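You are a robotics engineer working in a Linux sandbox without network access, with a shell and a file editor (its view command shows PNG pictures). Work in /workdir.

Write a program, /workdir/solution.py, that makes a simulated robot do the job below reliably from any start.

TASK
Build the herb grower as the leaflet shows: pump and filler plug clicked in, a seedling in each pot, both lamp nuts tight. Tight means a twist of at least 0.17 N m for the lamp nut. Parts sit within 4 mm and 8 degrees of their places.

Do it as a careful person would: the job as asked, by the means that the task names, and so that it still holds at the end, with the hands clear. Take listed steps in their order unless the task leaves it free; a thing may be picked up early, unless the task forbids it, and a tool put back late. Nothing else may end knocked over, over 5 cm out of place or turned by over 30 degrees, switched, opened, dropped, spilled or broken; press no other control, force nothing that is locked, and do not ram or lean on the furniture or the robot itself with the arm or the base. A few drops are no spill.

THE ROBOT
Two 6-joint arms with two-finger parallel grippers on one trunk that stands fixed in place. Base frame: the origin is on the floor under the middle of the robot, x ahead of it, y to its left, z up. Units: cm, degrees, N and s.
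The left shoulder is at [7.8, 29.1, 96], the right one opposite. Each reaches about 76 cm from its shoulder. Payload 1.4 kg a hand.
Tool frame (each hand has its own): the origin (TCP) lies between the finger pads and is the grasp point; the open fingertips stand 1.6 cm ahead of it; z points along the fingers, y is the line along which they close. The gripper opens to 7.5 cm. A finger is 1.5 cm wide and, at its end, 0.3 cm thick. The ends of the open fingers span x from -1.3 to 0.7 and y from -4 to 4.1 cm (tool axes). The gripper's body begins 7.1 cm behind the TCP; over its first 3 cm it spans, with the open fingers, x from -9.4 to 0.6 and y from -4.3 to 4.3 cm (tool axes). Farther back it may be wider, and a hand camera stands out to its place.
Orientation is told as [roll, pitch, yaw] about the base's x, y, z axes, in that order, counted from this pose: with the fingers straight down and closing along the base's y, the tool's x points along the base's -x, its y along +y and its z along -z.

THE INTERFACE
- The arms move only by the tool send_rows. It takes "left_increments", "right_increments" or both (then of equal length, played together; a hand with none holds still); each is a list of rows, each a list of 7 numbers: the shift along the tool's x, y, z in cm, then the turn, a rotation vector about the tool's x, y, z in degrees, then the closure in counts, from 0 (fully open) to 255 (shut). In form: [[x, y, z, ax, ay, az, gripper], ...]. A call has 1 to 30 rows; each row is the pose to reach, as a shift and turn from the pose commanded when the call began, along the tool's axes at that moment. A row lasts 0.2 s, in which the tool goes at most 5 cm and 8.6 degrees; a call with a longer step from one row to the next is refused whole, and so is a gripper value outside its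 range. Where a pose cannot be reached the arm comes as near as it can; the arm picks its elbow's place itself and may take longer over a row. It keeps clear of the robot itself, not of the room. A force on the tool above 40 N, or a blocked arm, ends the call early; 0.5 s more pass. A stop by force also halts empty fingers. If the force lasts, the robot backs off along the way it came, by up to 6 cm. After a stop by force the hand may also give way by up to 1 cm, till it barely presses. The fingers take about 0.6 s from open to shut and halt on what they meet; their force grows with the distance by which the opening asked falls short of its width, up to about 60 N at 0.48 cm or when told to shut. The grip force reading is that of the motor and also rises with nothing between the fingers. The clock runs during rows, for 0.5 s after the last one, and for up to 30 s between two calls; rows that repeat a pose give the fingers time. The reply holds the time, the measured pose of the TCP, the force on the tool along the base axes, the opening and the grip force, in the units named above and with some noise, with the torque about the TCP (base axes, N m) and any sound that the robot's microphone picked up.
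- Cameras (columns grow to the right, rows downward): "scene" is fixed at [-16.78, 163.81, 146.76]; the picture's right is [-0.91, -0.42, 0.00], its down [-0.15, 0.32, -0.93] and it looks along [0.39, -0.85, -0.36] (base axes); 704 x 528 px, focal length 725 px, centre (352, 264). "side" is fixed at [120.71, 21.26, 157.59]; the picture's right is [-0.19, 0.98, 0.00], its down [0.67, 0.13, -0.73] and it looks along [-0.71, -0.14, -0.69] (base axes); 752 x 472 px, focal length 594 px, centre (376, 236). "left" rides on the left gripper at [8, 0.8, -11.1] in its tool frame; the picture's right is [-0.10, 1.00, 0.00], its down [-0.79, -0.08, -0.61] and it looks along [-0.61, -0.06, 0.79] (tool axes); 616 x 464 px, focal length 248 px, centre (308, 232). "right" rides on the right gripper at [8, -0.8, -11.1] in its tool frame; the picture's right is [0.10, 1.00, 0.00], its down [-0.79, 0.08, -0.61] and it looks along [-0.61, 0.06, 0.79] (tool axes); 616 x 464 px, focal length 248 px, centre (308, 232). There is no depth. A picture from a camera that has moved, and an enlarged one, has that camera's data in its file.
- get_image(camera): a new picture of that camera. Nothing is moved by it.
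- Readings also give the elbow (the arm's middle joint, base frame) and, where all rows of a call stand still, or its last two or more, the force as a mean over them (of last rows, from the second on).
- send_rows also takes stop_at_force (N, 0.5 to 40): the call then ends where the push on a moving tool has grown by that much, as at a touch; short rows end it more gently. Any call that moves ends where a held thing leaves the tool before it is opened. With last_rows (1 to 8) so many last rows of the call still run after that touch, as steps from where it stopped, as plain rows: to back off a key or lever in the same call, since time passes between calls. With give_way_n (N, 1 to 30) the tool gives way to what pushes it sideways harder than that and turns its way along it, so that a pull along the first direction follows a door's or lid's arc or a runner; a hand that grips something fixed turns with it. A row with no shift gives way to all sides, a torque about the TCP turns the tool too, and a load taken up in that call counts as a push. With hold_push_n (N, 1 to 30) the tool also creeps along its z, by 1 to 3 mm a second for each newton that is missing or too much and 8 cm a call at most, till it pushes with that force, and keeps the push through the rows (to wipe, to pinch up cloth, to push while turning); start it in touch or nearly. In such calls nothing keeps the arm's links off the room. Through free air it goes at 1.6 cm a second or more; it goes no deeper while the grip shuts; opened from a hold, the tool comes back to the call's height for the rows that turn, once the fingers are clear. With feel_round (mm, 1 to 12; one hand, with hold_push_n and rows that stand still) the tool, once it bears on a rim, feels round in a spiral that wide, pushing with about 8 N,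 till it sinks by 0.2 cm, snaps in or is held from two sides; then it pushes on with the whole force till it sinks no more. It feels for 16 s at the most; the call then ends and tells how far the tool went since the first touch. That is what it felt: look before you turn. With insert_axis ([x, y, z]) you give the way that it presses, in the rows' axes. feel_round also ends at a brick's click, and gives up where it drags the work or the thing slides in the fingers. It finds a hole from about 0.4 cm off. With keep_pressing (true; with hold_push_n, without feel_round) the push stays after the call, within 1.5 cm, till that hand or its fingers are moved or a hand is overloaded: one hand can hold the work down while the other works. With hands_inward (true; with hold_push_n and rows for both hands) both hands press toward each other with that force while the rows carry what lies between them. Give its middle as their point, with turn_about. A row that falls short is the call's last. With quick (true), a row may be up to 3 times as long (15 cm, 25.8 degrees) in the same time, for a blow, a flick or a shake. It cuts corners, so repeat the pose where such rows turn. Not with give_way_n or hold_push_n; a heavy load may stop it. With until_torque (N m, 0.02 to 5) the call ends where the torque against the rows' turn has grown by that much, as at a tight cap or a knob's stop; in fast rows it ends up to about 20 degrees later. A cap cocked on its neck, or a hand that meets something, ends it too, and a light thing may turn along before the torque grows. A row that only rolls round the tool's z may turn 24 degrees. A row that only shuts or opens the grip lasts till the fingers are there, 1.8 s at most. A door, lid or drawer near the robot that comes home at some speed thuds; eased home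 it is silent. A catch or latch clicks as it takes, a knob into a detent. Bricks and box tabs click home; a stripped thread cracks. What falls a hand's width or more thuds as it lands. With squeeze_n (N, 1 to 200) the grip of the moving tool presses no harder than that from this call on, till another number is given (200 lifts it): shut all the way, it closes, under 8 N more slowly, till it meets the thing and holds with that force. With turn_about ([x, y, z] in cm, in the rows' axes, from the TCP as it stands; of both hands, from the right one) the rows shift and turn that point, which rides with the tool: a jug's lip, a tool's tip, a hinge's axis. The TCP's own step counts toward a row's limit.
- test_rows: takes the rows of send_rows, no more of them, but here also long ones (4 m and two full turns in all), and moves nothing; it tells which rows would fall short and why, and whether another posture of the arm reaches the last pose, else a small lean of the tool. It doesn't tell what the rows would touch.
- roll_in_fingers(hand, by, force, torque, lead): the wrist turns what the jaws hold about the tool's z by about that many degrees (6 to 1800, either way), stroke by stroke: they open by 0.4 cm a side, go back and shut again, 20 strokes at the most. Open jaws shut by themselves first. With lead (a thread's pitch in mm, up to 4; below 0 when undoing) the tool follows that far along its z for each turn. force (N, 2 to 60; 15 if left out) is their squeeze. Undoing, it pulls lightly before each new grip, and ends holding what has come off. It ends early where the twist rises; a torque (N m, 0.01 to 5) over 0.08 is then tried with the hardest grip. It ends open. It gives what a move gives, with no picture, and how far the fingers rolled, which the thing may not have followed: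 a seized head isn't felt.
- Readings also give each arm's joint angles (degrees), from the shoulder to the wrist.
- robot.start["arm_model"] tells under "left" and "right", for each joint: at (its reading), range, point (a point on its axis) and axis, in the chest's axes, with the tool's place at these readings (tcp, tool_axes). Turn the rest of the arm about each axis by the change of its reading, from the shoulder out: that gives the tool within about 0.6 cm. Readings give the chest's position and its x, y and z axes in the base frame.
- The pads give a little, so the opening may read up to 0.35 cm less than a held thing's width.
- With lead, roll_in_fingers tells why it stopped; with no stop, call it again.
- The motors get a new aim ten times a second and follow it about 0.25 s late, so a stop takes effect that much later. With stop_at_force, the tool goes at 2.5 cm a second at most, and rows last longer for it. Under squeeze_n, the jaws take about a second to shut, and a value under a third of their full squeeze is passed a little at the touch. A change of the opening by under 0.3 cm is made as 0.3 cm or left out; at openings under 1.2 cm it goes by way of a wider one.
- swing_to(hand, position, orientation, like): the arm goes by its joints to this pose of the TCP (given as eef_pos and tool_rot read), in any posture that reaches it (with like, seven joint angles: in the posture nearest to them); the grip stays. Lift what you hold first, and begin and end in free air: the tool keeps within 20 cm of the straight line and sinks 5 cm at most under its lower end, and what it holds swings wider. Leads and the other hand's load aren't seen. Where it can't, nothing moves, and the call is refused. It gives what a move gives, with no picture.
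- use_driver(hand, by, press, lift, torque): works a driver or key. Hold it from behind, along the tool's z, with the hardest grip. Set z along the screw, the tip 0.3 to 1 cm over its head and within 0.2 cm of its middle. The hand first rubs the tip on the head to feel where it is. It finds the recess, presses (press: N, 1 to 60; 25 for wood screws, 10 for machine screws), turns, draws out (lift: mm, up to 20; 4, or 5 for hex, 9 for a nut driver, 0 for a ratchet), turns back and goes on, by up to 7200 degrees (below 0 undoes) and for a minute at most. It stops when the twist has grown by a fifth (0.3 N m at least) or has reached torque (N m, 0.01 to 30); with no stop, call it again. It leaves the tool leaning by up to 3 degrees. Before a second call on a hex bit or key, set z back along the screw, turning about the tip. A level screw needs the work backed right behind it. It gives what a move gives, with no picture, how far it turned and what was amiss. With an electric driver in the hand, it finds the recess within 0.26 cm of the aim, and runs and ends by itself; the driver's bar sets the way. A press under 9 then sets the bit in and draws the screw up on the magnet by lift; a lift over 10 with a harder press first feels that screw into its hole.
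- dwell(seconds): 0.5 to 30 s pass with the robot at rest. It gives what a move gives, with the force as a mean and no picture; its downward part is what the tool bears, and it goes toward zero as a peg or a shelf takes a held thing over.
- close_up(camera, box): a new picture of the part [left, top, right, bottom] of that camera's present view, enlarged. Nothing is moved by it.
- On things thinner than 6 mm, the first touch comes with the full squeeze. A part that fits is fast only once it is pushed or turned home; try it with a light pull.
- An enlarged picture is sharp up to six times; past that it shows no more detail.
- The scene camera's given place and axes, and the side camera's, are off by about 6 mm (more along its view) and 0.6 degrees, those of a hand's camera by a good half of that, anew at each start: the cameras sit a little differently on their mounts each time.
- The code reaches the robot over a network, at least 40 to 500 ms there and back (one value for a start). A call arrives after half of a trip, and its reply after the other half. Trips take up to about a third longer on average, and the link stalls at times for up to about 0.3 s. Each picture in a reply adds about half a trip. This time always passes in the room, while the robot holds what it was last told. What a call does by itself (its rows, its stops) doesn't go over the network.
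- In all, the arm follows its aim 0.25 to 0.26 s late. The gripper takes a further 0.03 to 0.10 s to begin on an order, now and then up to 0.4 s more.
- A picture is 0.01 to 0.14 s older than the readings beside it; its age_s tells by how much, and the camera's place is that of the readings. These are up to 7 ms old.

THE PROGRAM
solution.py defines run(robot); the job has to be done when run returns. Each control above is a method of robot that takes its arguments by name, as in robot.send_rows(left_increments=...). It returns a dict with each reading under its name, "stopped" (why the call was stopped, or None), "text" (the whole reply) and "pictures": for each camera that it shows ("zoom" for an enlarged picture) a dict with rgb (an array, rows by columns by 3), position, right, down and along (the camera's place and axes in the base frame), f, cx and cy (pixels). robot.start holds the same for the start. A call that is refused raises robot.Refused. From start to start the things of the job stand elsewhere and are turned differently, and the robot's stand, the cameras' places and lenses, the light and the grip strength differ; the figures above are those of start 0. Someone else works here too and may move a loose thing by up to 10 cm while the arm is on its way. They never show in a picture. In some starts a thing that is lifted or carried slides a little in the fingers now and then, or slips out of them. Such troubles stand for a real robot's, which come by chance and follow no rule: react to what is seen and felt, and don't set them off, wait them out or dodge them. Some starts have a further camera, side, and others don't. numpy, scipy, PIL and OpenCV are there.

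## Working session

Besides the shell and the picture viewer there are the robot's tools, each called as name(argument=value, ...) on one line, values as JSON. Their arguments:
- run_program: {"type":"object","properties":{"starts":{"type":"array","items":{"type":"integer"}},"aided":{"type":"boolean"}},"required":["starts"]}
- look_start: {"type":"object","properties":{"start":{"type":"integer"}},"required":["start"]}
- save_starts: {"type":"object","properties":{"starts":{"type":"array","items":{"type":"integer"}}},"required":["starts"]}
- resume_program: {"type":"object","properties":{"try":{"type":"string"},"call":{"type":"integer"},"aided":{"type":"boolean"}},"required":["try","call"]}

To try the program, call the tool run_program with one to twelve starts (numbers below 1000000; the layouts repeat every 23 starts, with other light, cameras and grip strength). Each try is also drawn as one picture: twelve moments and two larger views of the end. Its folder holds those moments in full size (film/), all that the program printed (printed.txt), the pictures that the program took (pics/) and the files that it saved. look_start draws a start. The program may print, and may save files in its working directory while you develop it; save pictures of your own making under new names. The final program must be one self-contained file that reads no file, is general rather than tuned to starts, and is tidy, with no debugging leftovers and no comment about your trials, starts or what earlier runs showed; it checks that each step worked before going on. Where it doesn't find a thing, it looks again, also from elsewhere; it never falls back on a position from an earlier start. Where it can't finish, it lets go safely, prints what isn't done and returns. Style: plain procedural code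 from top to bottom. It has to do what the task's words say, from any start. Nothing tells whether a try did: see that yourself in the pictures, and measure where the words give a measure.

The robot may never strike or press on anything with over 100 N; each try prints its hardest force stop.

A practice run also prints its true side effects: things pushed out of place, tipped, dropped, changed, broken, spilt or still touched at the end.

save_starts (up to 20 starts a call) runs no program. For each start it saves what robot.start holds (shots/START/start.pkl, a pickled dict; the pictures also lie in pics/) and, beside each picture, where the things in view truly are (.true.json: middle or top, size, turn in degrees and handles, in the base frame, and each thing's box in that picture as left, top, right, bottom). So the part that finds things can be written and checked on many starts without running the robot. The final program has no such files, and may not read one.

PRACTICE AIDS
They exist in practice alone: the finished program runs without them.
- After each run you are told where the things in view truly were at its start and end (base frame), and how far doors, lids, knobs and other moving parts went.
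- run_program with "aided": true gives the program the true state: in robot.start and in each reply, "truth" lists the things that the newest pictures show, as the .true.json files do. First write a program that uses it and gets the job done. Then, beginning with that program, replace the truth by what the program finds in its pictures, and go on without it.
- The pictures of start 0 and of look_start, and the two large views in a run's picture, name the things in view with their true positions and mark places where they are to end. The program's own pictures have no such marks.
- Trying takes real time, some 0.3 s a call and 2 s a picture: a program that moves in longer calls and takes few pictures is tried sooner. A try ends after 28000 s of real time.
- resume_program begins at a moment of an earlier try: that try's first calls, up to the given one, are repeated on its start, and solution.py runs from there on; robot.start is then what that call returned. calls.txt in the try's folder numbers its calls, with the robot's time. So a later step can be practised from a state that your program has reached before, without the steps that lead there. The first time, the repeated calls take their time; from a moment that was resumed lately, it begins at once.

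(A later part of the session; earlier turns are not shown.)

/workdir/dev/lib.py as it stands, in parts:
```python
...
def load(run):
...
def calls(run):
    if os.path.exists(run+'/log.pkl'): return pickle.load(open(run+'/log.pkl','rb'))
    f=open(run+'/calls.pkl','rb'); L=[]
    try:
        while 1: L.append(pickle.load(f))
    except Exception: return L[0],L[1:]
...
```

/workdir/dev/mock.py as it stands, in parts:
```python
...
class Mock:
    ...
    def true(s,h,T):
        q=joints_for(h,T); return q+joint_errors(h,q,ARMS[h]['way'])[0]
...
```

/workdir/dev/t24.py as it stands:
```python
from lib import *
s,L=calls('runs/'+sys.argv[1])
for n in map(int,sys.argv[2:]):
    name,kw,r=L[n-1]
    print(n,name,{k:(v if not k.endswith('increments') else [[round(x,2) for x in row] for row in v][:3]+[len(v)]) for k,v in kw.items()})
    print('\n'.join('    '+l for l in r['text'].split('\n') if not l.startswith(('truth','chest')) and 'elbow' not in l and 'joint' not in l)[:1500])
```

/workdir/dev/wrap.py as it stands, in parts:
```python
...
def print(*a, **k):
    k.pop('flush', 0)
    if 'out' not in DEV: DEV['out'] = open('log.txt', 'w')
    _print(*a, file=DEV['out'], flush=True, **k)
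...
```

View /workdir/tmp/g.png

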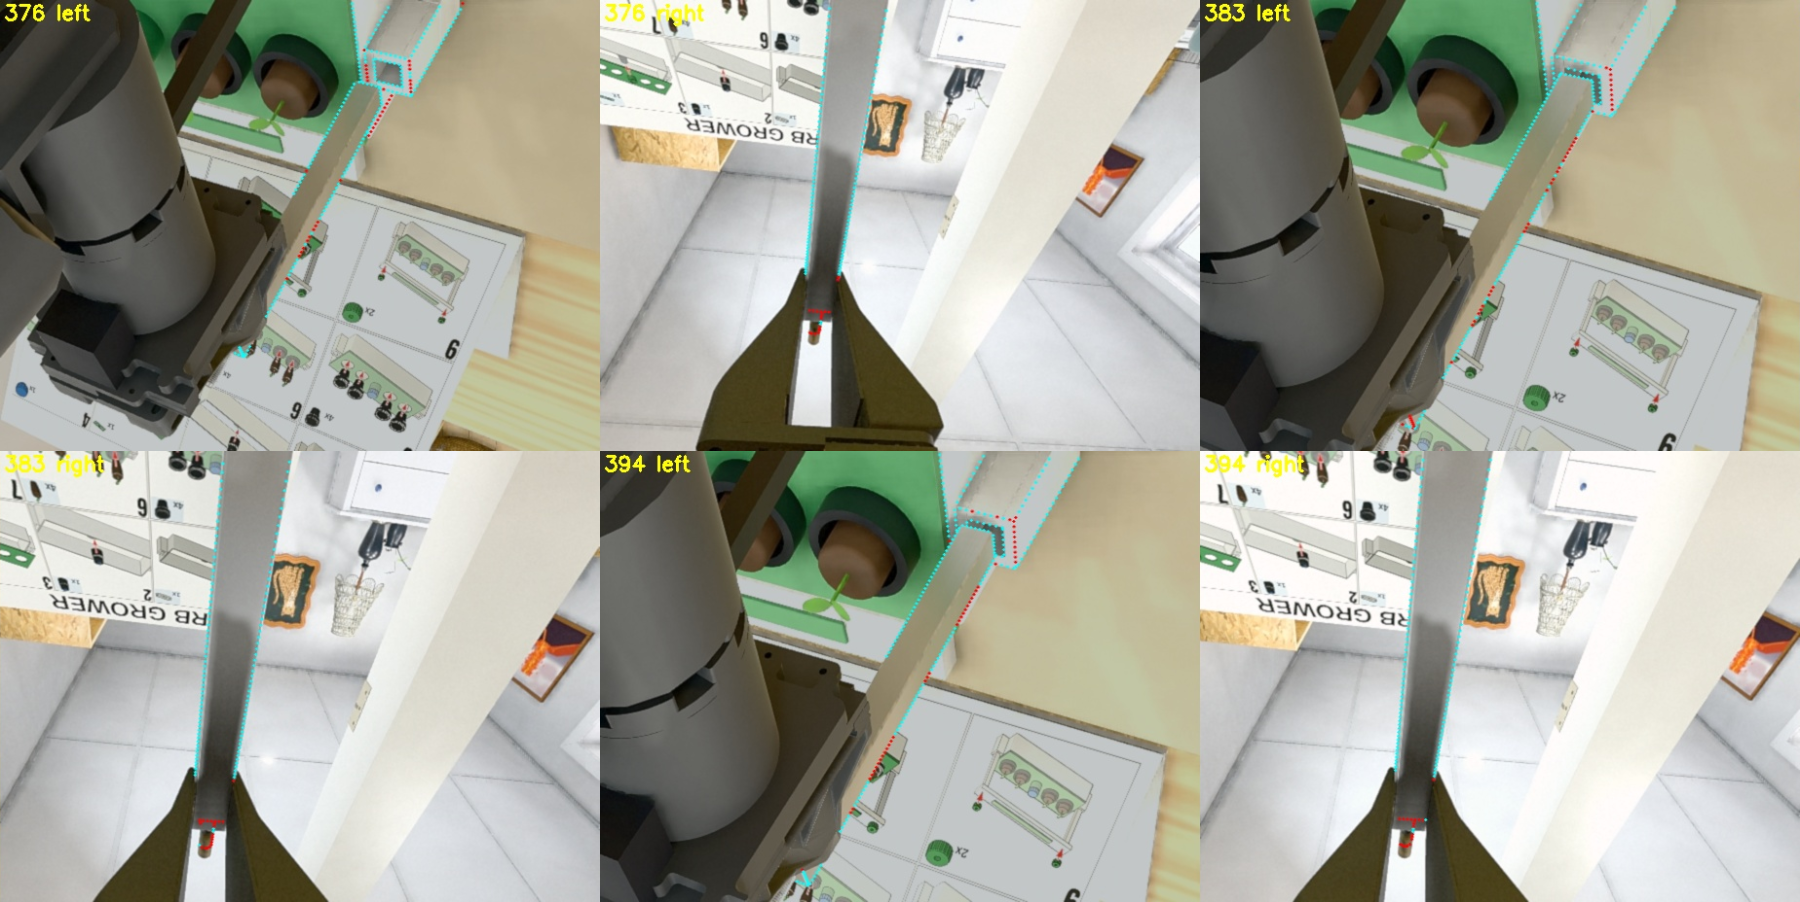

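```bash
cd /workdir && cat src/fit.py src/find.py; python dev/t24.py 038_start6 64 65 66 67 | grep -E "^[0-9]|eef_pos|force|heard"; cat > dev/t27.py <<'E'
from lib import *
for run in sys.argv[1:]:
    s,L=calls(run); last=None
    for n,(name,kw,r) in enumerate([('',{},s)]+L):
        T=r.get('truth')
        if not T or 'left_eef_pos' not in r: continue
        if last:
          for k in set(t['name'] for t in T):
            a=[tuple(t['centre']) for t in last if t['name']==k]; b=[tuple(t['centre']) for t in T if t['name']==k]
            gone=[p for p in a if min(math.dist(p,q) for q in b)>0.7]; new=[q for q in b if a and min(math.dist(p,q) for p in a)>0.7]
            for p in gone:
              for q in new:
                d=min(math.dist(q,r[h+'_eef_pos']) for h in ('left','right')); d0=min(math.dist(p,r0[h+'_eef_pos']) for h in ('left','right'))
                if abs(p[2]-q[2])<1 and p[2]<79 and math.dist(p,q)<12 and max(d,d0)>9: print(run[5:],n,k,p,q,'hand %.0f -> %.0f'%(d0,d))
        last=T; r0=r
E
python dev/t27.py runs/038* runs/032*
```

```text
# ---------------------------------------------------------------- fitting shapes to pictures

CONTRASTS = np.array([[0.33, 0.7, -0.35], [0.33, -0.7, -0.35], [0.33, 0.0, 0.7]], np.float32)
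SWELL = 0.04  # how much fatter or thinner than its shape a thing may look


def outline(body, view, scene):
    """Points on the edges of a body that a view should show, with the colours expected on both sides.

    A face that is seen nearly edge on mirrors the room, so no colour is expected of it."""
    origin = view["eye"]["T"][:3, 3]
    eye = apply(inv(body["T"]), origin)
    a, b, left, right = body["shape"]["edges"].transpose(1, 0, 2)
    sees_left, sees_right = ((eye - a) * left).sum(1) > 0, ((eye - a) * right).sum(1) > 0
    shown = (sees_left != sees_right) | (sees_left & ((left * right).sum(1) < 0.5))
    a, b = a[shown], b[shown]
    spacing = np.maximum(4 * np.linalg.norm((a + b) / 2 - eye, axis=1) / view["f"], 0.05 + body["shape"]["radius"] / 80)
    local, which = along_edges(a, b, spacing)
    points = apply(body["T"], local)
    pixels, depth = project(view, points)
    keep = in_picture(view, pixels, depth)
    if keep.sum() < 6:
        return None
    local, points, pixels, depth, which = local[keep], points[keep], pixels[keep], depth[keep], which[keep]
    tangent = unit(project(view, points + 0.01 * unit(b - a)[which] @ body["T"][:3, :3].T)[0] - pixels)
    normal = tangent[:, ::-1] * [1, -1]
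    scale = view["f"] / depth
    aside = np.maximum(1.2, 0.05 * scale)[:, None] * normal
    bodies = [body] + [other for other in scene if other is not body] + view["arms"]
    met, who, colour = [v.reshape(5, -1) for v in
                        cast(origin, rays_of(view, np.vstack([pixels + k * aside for k in (0, -1, 1, -3, 3)])), bodies)]
    distance = np.linalg.norm(points - origin, axis=1)
    covered = (who > 0) & (met < distance - 0.3) & (who >= len(bodies) - len(view["arms"]))
    keep = (met[0] > distance - 0.15) & ~covered.any(0) & (who[1:3] == 0).any(0)
    keep &= (colour[1] != colour[2]) | ~np.isin(colour[1], (BLACK, BROWN))
    colour[1:3][(who[1:3] == who[3:]) & (np.abs(met[1:3] - met[3:]) * scale > 7 * np.linalg.norm(aside, axis=1))] = OTHER
    if keep.sum() < 6:
        return None
    return dict(body=body, view=view, local=local[keep], pixels=pixels[keep], normal=normal[keep], scale=scale[keep],
                colours=colour[1:3, keep].T, outward=(who[1, keep] == 0) * 1.0 - (who[2, keep] == 0))


def search_edges(line, reach):
    """Look across an outline, `reach` cm to either side, for the three likeliest edges at each point."""
    step = np.maximum(0.6, reach * line["scale"] / 14)
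    steps = np.arange(-17, 18)
    across = line["pixels"][:, None] + (step[:, None] * steps)[..., None] * line["normal"][:, None]
    sideways = (line["normal"][:, ::-1] * [1, -1] * np.maximum(1.2, 0.04 * line["scale"])[:, None])[:, None]
    rgb = sum(sample(line["view"]["smooth"], across + k * sideways) * line["view"]["gain"] for k in (-1, 0, 1)) / 3
    slope = np.linalg.norm((rgb[:, 2:] - rgb[:, :-2]) @ CONTRASTS, axis=2)
    before, here, after = slope[:, 1:-3], slope[:, 2:-2], slope[:, 3:-1]
    place = (steps[3:-3] + np.clip(0.5 * (after - before) / np.maximum(2 * here - before - after, 1e-3), -0.5, 0.5))
    place *= step[:, None]
    score = here ** 2 / (here ** 2 + 12.0 ** 2) * (here >= before) * (here > after) * (here > 4)
    score *= np.abs(place) < (reach * line["scale"] + 2)[:, None]
    suits = np.take_along_axis(colours_of(rgb), line["colours"][:, None], 2)
    unknown = line["colours"] == OTHER
    suits -= 0.7 * suits[..., ::-1] * (unknown > unknown[:, ::-1])[:, None]
    score *= (0.15 + 0.85 * suits[:, :-6, 0]) * (0.15 + 0.85 * suits[:, 6:, 1])
    best = np.argsort(-score, axis=1)[:, :3]
    line["found"], line["score"] = np.take_along_axis(place, best, 1), np.take_along_axis(score, best, 1)


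def alone(body, *doubt):
    """A group of one body, with its doubt told about its middle."""
    return [body], doubt, pose(middle_of(body))


def fit(views, groups, scene, reaches=(0.6, 0.25, 0.1), steady=False):
    """Move bodies, and within their doubt the cameras, till the outlines lie on the edges in the pictures.

    A group holds bodies that move as one, how far they may be from where they are believed to be, in cm and degrees,
    and the frame in which that is told. Each body is given the number of its outline points in view, the share of
    them that found an edge, and that share for the direction in which it is least."""
    eyes = {id(view["eye"]): view["eye"] for view in views}.values()
    bodies = [body for group in groups for body in group[0]]
    groups = groups + [([eye], (1e-3, 1e-3) if steady else eye["doubt"], eye["T"]) for eye in eyes]
    pivots = [frame[:3, 3].copy() for _, _, frame in groups]
    number = {id(thing): i for i, group in enumerate(groups) for thing in group[0]}
    firmness = block_diag(*[frame[:3, :3] / half ** 2 @ frame[:3, :3].T for _, doubt, frame in groups
                            for half in np.repeat(doubt, 6 // len(doubt)).reshape(2, 3)])
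    slots, moved = np.arange(len(firmness)).reshape(-1, 6), np.zeros(len(firmness))
    lines = []
    for reach in reaches:
        lines = [line for view in views for body in bodies for line in [outline(body, view, scene)] if line]
        for line in lines:
            search_edges(line, reach)
        for width in np.array([0.7, 0.5, 0.35, 0.25, 0.2]) * reach:
            H, g = firmness.copy(), -firmness @ moved
            for line in lines:
                body, view = line["body"], line["view"]
                C = view["eye"]["T"]
                points = apply(body["T"], line["local"])
                pixels, depth = project(view, points)
                misses = line["found"] - ((pixels - line["pixels"]) * line["normal"]).sum(1)[:, None]
                trust = line["score"] / (1 + misses ** 2 / (1 + (1.5 * width * line["scale"][:, None]) ** 2)) ** 2
                pick = np.arange(len(trust)), trust.argmax(1)
                noise = np.hypot(0.6, 0.03 * line["scale"])
                line["off"] = np.where(line["score"][pick] > 0.08, np.abs(misses[pick]) / noise, np.inf)
                weight = trust[pick] / noise ** 2 / (3 + len(noise) / (10 * body["shape"]["radius"]))
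                pull = np.c_[view["f"] * line["normal"], -((pixels - view["centre"]) * line["normal"]).sum(1)]
                pull = line["pull"] = pull / np.maximum(depth, 1)[:, None] @ C[:3, :3].T
                i, j = number[id(body)], number[id(view["eye"])]
                J = np.c_[pull, np.radians(np.cross(points - pivots[i], pull)), -pull, -np.radians(np.cross(points - pivots[j], pull))]
                k, swell = np.r_[slots[i], slots[j]], SWELL * line["outward"] * line["scale"]
                weighed = (J - np.outer(swell, swell * weight @ J) / (1 + swell * weight @ swell)) * weight[:, None]
                H[np.ix_(k, k)] += weighed.T @ J
                g[k] += weighed.T @ misses[pick]
            change = np.linalg.solve(H, g)
            moved += change
            for group, pivot, step in zip(groups, pivots, change.reshape(-1, 6)):
                for thing in group[0]:
                    thing["T"] = shifted(about(pivot, step[3:]) @ thing["T"], step[:3])
                pivot += step[:3]
    for body in bodies:
        off = np.concatenate([line["off"] for line in lines if line["body"] is body] + [[np.inf]])
        pull = unit(np.vstack([line["pull"] for line in lines if line["body"] is body] + [UP]))
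        near = off < 3.5
        shares = np.linalg.eigvals(np.linalg.solve(pull.T @ pull + np.eye(3), pull[near].T @ pull[near] + near.mean() * np.eye(3)))
        body.update(seen=len(off) - 1, match=np.mean(off < 2), weakest=shares.real.min())
    return lines


# ---------------------------------------------------------------- finding the parts

LOOK_ALIKES = (("tank",), ("deck",), ("bar",), ("plug",), ("nut",), ("pot", "pump", "seedling"), ("post",))
ALL_NUDGES = np.vstack([np.zeros(6), np.eye(6), -np.eye(6)])
LEVEL_NUDGES = ALL_NUDGES[~ALL_NUDGES[:, 2:5].any(1)]


def resting(kind, x, y, floor, tilt, yaw):
    """A part with its middle over a place, its axis tilted toward a direction and its lowest point on a floor."""
    form, R = SHAPES[kind], turn([0, 0, yaw]) @ turn([0, tilt, 0])
    middle = R @ form["middle"]
    return dict(kind=kind, shape=form, T=pose([x - middle[0], y - middle[1], floor - (form["points"] @ R[2]).min()], R))


def colour_map(views, z, known):
    """For each cell of the map at a height, how far the views agree on each colour there, leaving out known solids."""
    total = np.zeros((*MAP_SIZE, OTHER + 1), np.float32)
    for view in views:
        shown = np.float32(~view["hidden"])
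        for pixels, depth in (project(view, points) for points in known):
            if depth.max() > 1:
                cv2.fillConvexPoly(shown, cv2.convexHull(np.int32(np.round(pixels[depth > 1]))), 0)
        rgb, weight = from_above(view, view["smooth"], z), from_above(view, cv2.erode(shown, None), z) * sharpness(view, z)
        total[weight > 0.1] += colours_of(rgb[weight > 0.1] * view["gain"]) * weight[weight > 0.1, None]
    return total / (total[..., OTHER:] + 0.2)


def likely_places(kind, colours):
    """Places and directions at which a colour map looks most like a part from above."""
    size = int(SHAPES[kind]["radius"] / CELL) + 8
    cells = (np.indices((2 * size + 1,) * 2).reshape(2, -1).T - size) * CELL
    rays = unit(np.c_[cells, np.full(len(cells), -500)])
    best, yaws = np.zeros(MAP_SIZE, np.float32), np.zeros(MAP_SIZE)
    for yaw in range(0, 180, 4) if size > 25 else (0,):
        seen = cast(500 * UP, rays, [resting(kind, 0, 0, 0, RESTS[kind][0], yaw)])[2].reshape(2 * size + 1, -1)
        inside = seen != OTHER
        around = ndimage.binary_dilation(inside, iterations=7) & ~ndimage.binary_dilation(inside, iterations=2)
        score = sum(cv2.filter2D(colours[..., colour] ** 2, -1, (seen == colour) / inside.sum() - around / around.sum())
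                    for colour in np.unique(seen[inside]))
        yaws[score > best] = yaw
        best = np.maximum(best, score)
    peaks = (best == ndimage.maximum_filter(best, 13)) & (best > 0.12) & JOB["on table"]
    return np.c_[MAP[peaks], yaws[peaks]][np.argsort(-best[peaks])]


def best_views(views, point, count=6):
    """The nearest views that show a point."""
    def shows(view):
        pixel, depth = project(view, point)
        return in_picture(view, pixel, depth, 10) and not view["hidden"][int(pixel[1]), int(pixel[0])]
    return sorted(filter(shows, views), key=lambda view: np.linalg.norm(view["eye"]["T"][:3, 3] - point) / view["f"])[:count]


def patches_of(views, point, radius, scene):
    """Bundles of sight lines round a point, with the colours seen and what the known things explain of them."""
    patches = []
    spacing = max(0.3, radius / 25)
    for view in views:
        origin = view["eye"]["T"][:3, 3]
        across = np.linalg.svd([point - origin])[2][1:]
        grid = np.mgrid[-radius:radius:spacing, -radius:radius:spacing].reshape(2, -1).T
        points = point + grid[np.linalg.norm(grid, axis=1) < radius] @ across
        pixels, depth = project(view, points)
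        u, v = np.clip(np.round(pixels), 0, view["size"] - 1).astype(int).T
        keep = in_picture(view, pixels, depth) & ~view["hidden"][v, u]
        rays, suits = unit(points[keep] - origin), colours_of(view["smooth"][v[keep], u[keep]] * view["gain"])
        suits[:, OTHER] = 0.5
        depth, _, colour = cast(origin, rays, scene)
        patches.append(dict(origin=origin, rays=rays, suits=suits, depth=depth, area=spacing ** 2 / len(views),
                            explained=suits[np.arange(len(rays)), colour]))
    return patches


def likeness(body, patches):
    """How much more of the patches a body would explain, and how much of them it would cover, in cm2."""
    gain, area = 0.0, 0.0
    for patch in patches:
        depth, _, colour = cast(patch["origin"], patch["rays"], [body])
        k = np.flatnonzero(depth < patch["depth"])
        gain += (patch["suits"][k, colour[k]] - patch["explained"][k]).sum() * patch["area"]
        area += len(k) * patch["area"]
    return gain, area


def identify(views, guesses, nudges):
    """The part that best explains what the views show at one place, from guesses that are nudged about and fitted."""
    radius = max(guess["shape"]["radius"] for guess in guesses)
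    patches = patches_of(views, np.mean([middle_of(guess) for guess in guesses], axis=0), radius + 2, JOB["scene"])
    tried = []
    for guess in sorted(guesses, key=lambda guess: -likeness(guess, patches)[0]):
        if len(tried) < 5 and all(other["kind"] != guess["kind"] or angle(other["T"][:3, 2], guess["T"][:3, 2]) > 40
                                  for other in tried):
            for step in (1.0, 1.0, 0.7, 0.5, 0.3) * (len(nudges) // 6):
                nudged = [shifted(about(middle_of(guess), by[3:] * 40 / radius) @ guess["T"], by[:3]) for by in step * nudges]
                guess["T"] = max(nudged, key=lambda T: likeness(dict(guess, T=T), patches)[0])
            tried.append(fitted(guess, views, patches))
    best = max(tried, key=merit)
    if best["kind"] in ("pump", "post", "plug"):
        tried.append(fitted(dict(best, T=best["T"] @ about(best["shape"]["middle"] - 0.25 * UP, [180, 0, 0])), views, patches))
    print('     ',middle_of(best),len(views),*['%s %d g%.1f s%.2f m%.2f|'%(g['kind'],angle(g['T'][:3,2],UP),g['gain'],g['gain']/(g['area']+.01),g['match']) for g in sorted(tried,key=merit)[::-1][:3]])  # DEV
    return max(tried, key=merit)


def fitted(guess, views, patches):
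    tilting = 40 / max(guess["shape"]["radius"], 2)
    fit(views, [alone(guess, 1.5, 1.5, 0.7, tilting, tilting, 30)], JOB["scene"], (1.0, 0.7, 0.4, 0.25), True)
    guess["gain"], guess["area"] = likeness(guess, patches)
    return guess


def merit(guess):
    return guess["gain"] * (0.3 + guess["match"])


def admit(body, views, least):
    """Add a part to the scene if it fits well enough, set squarely on its floor if it fits about as well that way."""
    if body["match"] > least and body["gain"] > 0.3 + 0.3 * body["area"]:
        kind, T, middle = body["kind"], body["T"], middle_of(body)
        tilt = min((tilt for tilt in RESTS[kind] if tilt != 45), key=lambda tilt: abs(tilt - angle(T[:3, 2], UP)))
        yaw = np.degrees(np.arctan2(*T[1::-1, 2 if tilt % 180 else 0]))
        square = min((resting(kind, *middle[:2], JOB["table"] + floor, tilt, yaw) for floor in (0, 0.9, 1.7)),
                     key=lambda one: math.dist(middle_of(one), middle))
        fit(views, [alone(square, 0.5, 0.5, 0.02, 0.02, 0.02, 10)], JOB["scene"], (0.5, 0.25), True)
        body["square"] = square["match"] > body["match"] - 0.08
        JOB["scene"].append(dict(body, T=square["T"]) if body["square"] else body)


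def of_kind(*kinds):
    return [body for body in JOB["scene"] if body["kind"] in kinds]


def missing(kinds):
    return [kind for kind in kinds for _ in range(COUNTS[kind] - len(of_kind(kind)))]


def find_parts(views):
    """Add to the scene those missing parts that the views show lying free, the plainest first."""
    for kinds, least in itertools.product(LOOK_ALIKES, (0.72, 0.6, 0.45)):
        if not missing(kinds):
            continue
        z = JOB["table"] + HEIGHTS[kinds[0]]
        known = [apply(body["T"], body["shape"]["skin"]) for body in of_kind(*COUNTS, "board")]
        for x, y, yaw in likely_places(kinds[0], colour_map(views, z, known))[:len(missing(kinds)) + 3]:
            near = best_views(views, np.array([x, y, z]))
            guesses = [resting(kind, x, y, JOB["table"] + floor, tilt, yaw + spin) for kind in sorted(set(missing(kinds)))
                       for tilt in RESTS[kind] for floor in ((0.5, 1.6) if kind == "post" else (0.1, 0.9))
                       for spin in (range(0, 360, 180 if kind == "post" else 30) if tilt % 180 else (0,))]
            if guesses and len(near) > 1:
                admit(identify(near, guesses, LEVEL_NUDGES), near, least)


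def find_fallen(views, kind, place):
    """Add to the scene a part that lies anyhow near a place, on or in other things: there the views show its colour unexplained."""
    form = SHAPES[kind]
    points = np.mgrid[-20:20:0.8, -20:20:0.8, 0.6:23:0.8].reshape(3, -1).T + [*place[:2], JOB["table"]]
    room = clearances(points, JOB["scene"], 5)
    points = points[(room > 0.2) & (room < min(form["radius"] + 1, 5))]
    votes, voters = np.zeros(len(points)), np.full(len(points), 0.5)
    for view in views:
        origin, (pixels, depth) = view["eye"]["T"][:3, 3], project(view, points)
        u, v = np.clip(np.round(pixels), 0, view["size"] - 1).astype(int).T
        met, _, colour = cast(origin, unit(points - origin), JOB["scene"])
        suits = colours_of(view["smooth"][v, u] * view["gain"])
        shown = in_picture(view, pixels, depth) & ~view["hidden"][v, u] & (met > np.linalg.norm(points - origin, axis=1))
        votes += shown * suits[:, form["solids"][0]["colour"]] * (1 - 0.6 * suits[np.arange(len(points)), colour])
        voters += shown
    votes /= voters
    wanted = len(missing([kind]))
    for _ in range(3):
        if len(missing([kind])) < wanted or np.sum(votes > 0.5) < 3:
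            return
        cloud = points[votes > max(0.5, 0.75 * votes.max())]
        cloud = cloud[max(KDTree(cloud).query_ball_point(cloud, form["radius"]), key=len)]
        middle = cloud.mean(0)
        yaw = np.degrees(np.arctan2(*np.linalg.svd(cloud - middle, full_matrices=False)[2][0, 1::-1]))
        turns = [turn([0, 0, yaw + spin]) @ turn([0, tilt, 0]) for tilt in (0, 40, 65, 90, 115, 140, 180)
                 for spin in (range(0, 360, 30) if tilt % 180 else (0,))]
        near = best_views(views, middle)
        if len(near) > 1:
            admit(identify(near, [dict(kind=kind, shape=form, T=pose(middle, R) @ pose(-form["middle"])) for R in turns], ALL_NUDGES), near, 0.5)
        votes[np.linalg.norm(points - middle, axis=1) < form["radius"] + 1] = 0


def forget(body):
    JOB["scene"] = [other for other in JOB["scene"] if other is not body]
64 send_rows {'right_increments': [[-0.94, 1.41, 0.89, -1.43, 0.44, -6.61, 0], [-1.6, 2.68, 1.63, -2.42, 0.9, -12.91, 0], [-2.21, 4.07, 2.37, -3.42, 1.25, -19.23, 0], 26]}
    left_eef_pos: [30.84, 46.06, 106.53]
    left_ft_force: [-0.1, 0.2, 0.9]
    left_grip_force: 0.1
    right_eef_pos: [53.91, -1.38, 90.13]
    right_ft_force: [4.3, 4.7, 0.8]
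    right_grip_force: 0.1
65 get_image {'camera': 'right'}
66 send_rows {'right_increments': [[-1.14, 2.28, -1.04, -3.72, -0.4, 1.9, 0], [-2.12, 4.66, -2.06, -7.57, -0.33, 3.48, 0], [-2.93, 7.08, -3.21, -11.38, 0.15, 5.0, 0], 6]}
    left_eef_pos: [30.84, 46.06, 106.53]
    left_ft_force: [-0.2, 0.0, 0.8]
    left_grip_force: 0.1
    right_eef_pos: [40.78, -5.94, 90.14]
    right_ft_force: [1.5, 1.1, 0.4]
    right_grip_force: 0.1
67 get_image {'camera': 'right'}
038_start0 442 lamp bar (66.8, 5.0, 75.7) (63.2, 5.4, 75.7) hand 16 -> 16
038_start10 408 lamp bar (66.8, 5.0, 75.7) (63.4, 5.3, 75.7) hand 16 -> 16
038_start11 340 seedling plug (34.8, -8.6, 75.4) (34.6, -9.4, 75.3) hand 22 -> 21
038_start3 622 lamp bar (71.8, -5.0, 75.7) (70.9, -5.1, 75.7) hand 15 -> 15
038_start6 66 grower tank (51.9, 2.3, 77.9) (57.3, 3.5, 77.9) hand 13 -> 23
038_start8 444 lamp bar (66.8, 10.0, 75.7) (64.4, 10.2, 75.7) hand 16 -> 16
038_start8 454 lamp bar (64.5, 10.3, 75.7) (63.2, 10.5, 75.7) hand 16 -> 15
038_start9 414 lamp bar (66.8, 10.0, 75.7) (65.2, 10.1, 75.7) hand 17 -> 17
038_start9 416 lamp bar (65.0, 10.1, 75.7) (65.6, 10.6, 75.7) hand 17 -> 17
038_start9 424 lamp post (73.9, -10.5, 75.6) (74.9, -11.4, 75.3) hand 8 -> 10
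038_start9 433 lamp bar (65.4, 10.5, 75.7) (63.7, 10.7, 75.7) hand 16 -> 16
038_start9 667 grower tank (52.0, 17.5, 77.9) (52.8, 17.5, 78.8) hand 21 -> 17
038_start9 667 water pump (52.0, 17.5, 77.9) (52.8, 17.5, 78.8) hand 21 -> 17
038_start9 670 grower tank (52.8, 17.5, 78.8) (52.0, 17.5, 77.9) hand 17 -> 15
038_start9 670 water pump (52.8, 17.5, 78.8) (52.0, 17.5, 77.9) hand 17 -> 15Traceback (most recent call last):
  File "/workdir/dev/t27.py", line 3, in <module>
    s,L=calls(run); last=None
        ~~~~~^^^^^
  File "/workdir/dev/lib.py", line 52, in calls
    f=open(run+'/calls.pkl','rb'); L=[]
FileNotFoundError: [Errno 2] No such file or directory: 'runs/032_start0/calls.pkl'
```

```bash
cd /workdir && python - <<'E'
import json,glob
for s in range(23):
    T={}
    for f in glob.glob('shots/%d/**/*.true.json'%s,recursive=True):
        for t in json.load(open(f))['things']: T.setdefault(t['name'],set()).add(tuple(t.get('centre') or t.get('middle') or [0,0])[:2])
    print(s,*[(k[:9],sorted(T.get(k,[]))) for k in ('grower tank','lamp bar','lamp post','lamp nut')])
E
grep -n "kept STEP" runs/038_start3/log.txt | tr '\n' ' '; grep -h "slip?" -A1 runs/038_start*/log.txt | grep -oE "refit [a-z]+ .*\| [a-z]+ n[0-9]+ m[0-9.]+ w[0-9.]+" | sed -E 's/refit ([a-z]+) .*\| ([a-z]+) n([0-9]+) m([0-9.]+) w([0-9.]+)/\1-\2 \3 \4 \5/' | python -c "
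import sys,collections,numpy as np
D=collections.defaultdict(list)
for l in sys.stdin:
    k,*v=l.split(); D[k].append(list(map(float,v)))
for k,v in D.items():
    v=np.array(v); print(k,len(v),'n',np.percentile(v[:,0],[0,10,50]),'m',np.sort(v[:,1])[:8],np.median(v[:,1]),'w',np.sort(v[:,2])[:8],np.median(v[:,2]))"
```

```text
0 ('grower ta', [(52.0, 12.5)]) ('lamp bar', [(66.8, 5.0)]) ('lamp post', [(60.6, -24.0), (60.6, -17.5)]) ('lamp nut', [(57.6, -10.5)])
1 ('grower ta', [(52.0, 7.5)]) ('lamp bar', [(66.8, 0.0)]) ('lamp post', [(60.6, -29.0), (60.6, -22.5)]) ('lamp nut', [(55.7, -17.3)])
2 ('grower ta', [(52.0, 7.5)]) ('lamp bar', [(66.8, 0.0)]) ('lamp post', [(60.6, -29.0), (60.6, -22.5)]) ('lamp nut', [(49.7, -29.0)])
3 ('grower ta', [(57.0, 2.5)]) ('lamp bar', [(71.8, -5.0)]) ('lamp post', [(65.6, -34.0), (65.6, -27.5)]) ('lamp nut', [(43.2, -28.5)])
4 ('grower ta', [(52.0, 7.5)]) ('lamp bar', [(66.8, 0.0)]) ('lamp post', [(60.6, -29.0), (60.6, -22.5)]) ('lamp nut', [(50.3, -33.9)])
5 ('grower ta', [(35.0, 45.6)]) ('lamp bar', [(50.8, 50.8)]) ('lamp post', [(62.3, 30.5), (66.9, 25.9)]) ('lamp nut', [(57.0, 32.0)])
6 ('grower ta', [(51.9, 2.3)]) ('lamp bar', [(66.8, 0.0)]) ('lamp post', [(60.6, -29.0), (60.6, -22.5)]) ('lamp nut', [(48.9, -43.3)])
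7 ('grower ta', [(52.0, 17.5)]) ('lamp bar', [(66.8, 10.0)]) ('lamp post', [(60.6, -19.0), (60.6, -12.5)]) ('lamp nut', [(56.1, -27.7)])
8 ('grower ta', [(52.0, 17.5)]) ('lamp bar', [(66.8, 10.0)]) ('lamp post', [(60.6, -19.0), (60.6, -12.5)]) ('lamp nut', [(40.0, -12.4)])
9 ('grower ta', [(52.0, 17.5)]) ('lamp bar', [(66.8, 10.0)]) ('lamp post', [(60.6, -19.0), (60.6, -12.5)]) ('lamp nut', [(62.2, -22.6)])
10 ('grower ta', [(52.0, 12.5)]) ('lamp bar', [(66.8, 5.0)]) ('lamp post', [(60.6, -24.0), (60.6, -17.5)]) ('lamp nut', [(55.5, -37.7)])
11 ('grower ta', [(52.0, 7.5)]) ('lamp bar', [(66.8, 0.0)]) ('lamp post', [(60.6, -29.0), (60.6, -22.5)]) ('lamp nut', [(53.5, -15.0)])
12 ('grower ta', [(52.0, 7.5)]) ('lamp bar', [(66.8, 0.0)]) ('lamp post', [(60.6, -29.0), (60.6, -22.5)]) ('lamp nut', [(49.3, -41.4)])
13 ('grower ta', [(52.0, 12.5)]) ('lamp bar', [(66.8, 5.0)]) ('lamp post', [(60.6, -24.0), (60.6, -17.5)]) ('lamp nut', [(39.7, -11.2)])
14 ('grower ta', [(52.0, 7.5)]) ('lamp bar', [(66.8, 0.0)]) ('lamp post', [(60.6, -29.0), (60.6, -22.5)]) ('lamp nut', [(41.2, -18.0)])
15 ('grower ta', [(52.0, 7.5)]) ('lamp bar', [(66.8, 0.0)]) ('lamp post', [(60.6, -29.0), (60.6, -22.5)]) ('lamp nut', [(57.2, -37.8)])
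16 ('grower ta', [(52.0, 17.5)]) ('lamp bar', [(66.8, 10.0)]) ('lamp post', [(60.6, -19.0), (60.6, -12.5)]) ('lamp nut', [(42.0, -15.6)])
17 ('grower ta', [(52.0, 7.5)]) ('lamp bar', [(66.8, 0.0)]) ('lamp post', [(60.6, -29.0), (60.6, -22.5)]) ('lamp nut', [(51.5, -35.2)])
18 ('grower ta', [(52.0, 12.5)]) ('lamp bar', [(66.8, 5.0)]) ('lamp post', [(60.6, -24.0), (60.6, -17.5)]) ('lamp nut', [(37.1, -20.1)])
19 ('grower ta', [(52.0, 7.5)]) ('lamp bar', [(66.8, 0.0)]) ('lamp post', [(60.6, -29.0), (60.6, -22.5)]) ('lamp nut', [(39.1, -34.0)])
20 ('grower ta', [(52.0, 2.5)]) ('lamp bar', [(66.8, -5.0)]) ('lamp post', [(60.6, -34.0), (60.6, -27.5)]) ('lamp nut', [(41.2, -27.3)])
21 ('grower ta', [(47.0, 42.5)]) ('lamp bar', [(61.8, 35.0)]) ('lamp post', [(55.6, 6.0), (55.6, 12.5)]) ('lamp nut', [(38.4, -6.2)])
22 ('grower ta', [(52.0, 7.5)]) ('lamp bar', [(66.8, 0.0)]) ('lamp post', [(60.6, -29.0), (60.6, -22.5)]) ('lamp nut', [(56.6, -18.0)])
52:[75 106s] kept STEP pump 110:[132 232s] kept STEP deck 130:[157 265s] kept STEP plug 152:[184 308s] kept STEP pot 171:[206 353s] kept STEP pot 188:[225 387s] kept STEP pot 204:[243 414s] kept STEP pot 224:[265 444s] kept STEP seedling 243:[287 479s] kept STEP seedling 262:[309 516s] kept STEP seedling 280:[329 549s] kept STEP seedling 298:[349 578s] kept STEP post 446:[574 960s] kept STEP post 484:[615 1040s] kept STEP bar pump-tank 37 n [391. 455. 800.] m [0.09 0.1  0.11 0.11 0.11 0.12 0.13 0.13] 0.69 w [0.   0.   0.   0.   0.   0.01 0.01 0.02] 0.7
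deck-tank 25 n [473. 481. 689.] m [0.49 0.49 0.5  0.51 0.54 0.55 0.58 0.6 ] 0.63 w [0.47 0.5  0.51 0.52 0.53 0.54 0.56 0.56] 0.65
plug-deck 24 n [508.  661.8 782. ] m [0.95 0.95 0.96 0.96 0.96 0.96 0.97 0.97] 0.97 w [0.57 0.63 0.71 0.76 0.82 0.84 0.85 0.86] 0.905
pot-deck 44 n [350.  578.6 679.5] m [0.91 0.92 0.94 0.95 0.96 0.97 0.97 0.97] 0.99 w [0.92 0.92 0.92 0.92 0.93 0.93 0.93 0.94] 0.975
seedling-pot 42 n [ 59.  128.1 171.5] m [0.24 0.95 0.96 0.97 0.97 0.97 0.97 0.97] 0.98 w [0.19 0.51 0.81 0.84 0.88 0.91 0.91 0.92] 0.96
post-tank 35 n [21.  34.2 90. ] m [0.49 0.59 0.72 0.72 0.76 0.76 0.76 0.78] 0.84 w [0.45 0.48 0.5  0.53 0.53 0.53 0.58 0.6 ] 0.67
bar-tank 4 n [ 0.   2.7 83. ] m [0.   0.7  0.78 0.85] 0.74 w [0.   0.5  0.78 0.83] 0.64
bar-post 12 n [ 50.   76.2 141. ] m [0.11 0.16 0.21 0.65 0.76 0.78 0.81 0.92] 0.795 w [0.13 0.15 0.16 0.47 0.48 0.5  0.59 0.67] 0.5449999999999999
nut-post 12 n [ 17.   27.4 110. ] m [0.79 0.85 0.86 0.89 0.93 0.94 0.94 0.94] 0.94 w [0.47 0.47 0.48 0.59 0.63 0.68 0.72 0.82] 0.7
```

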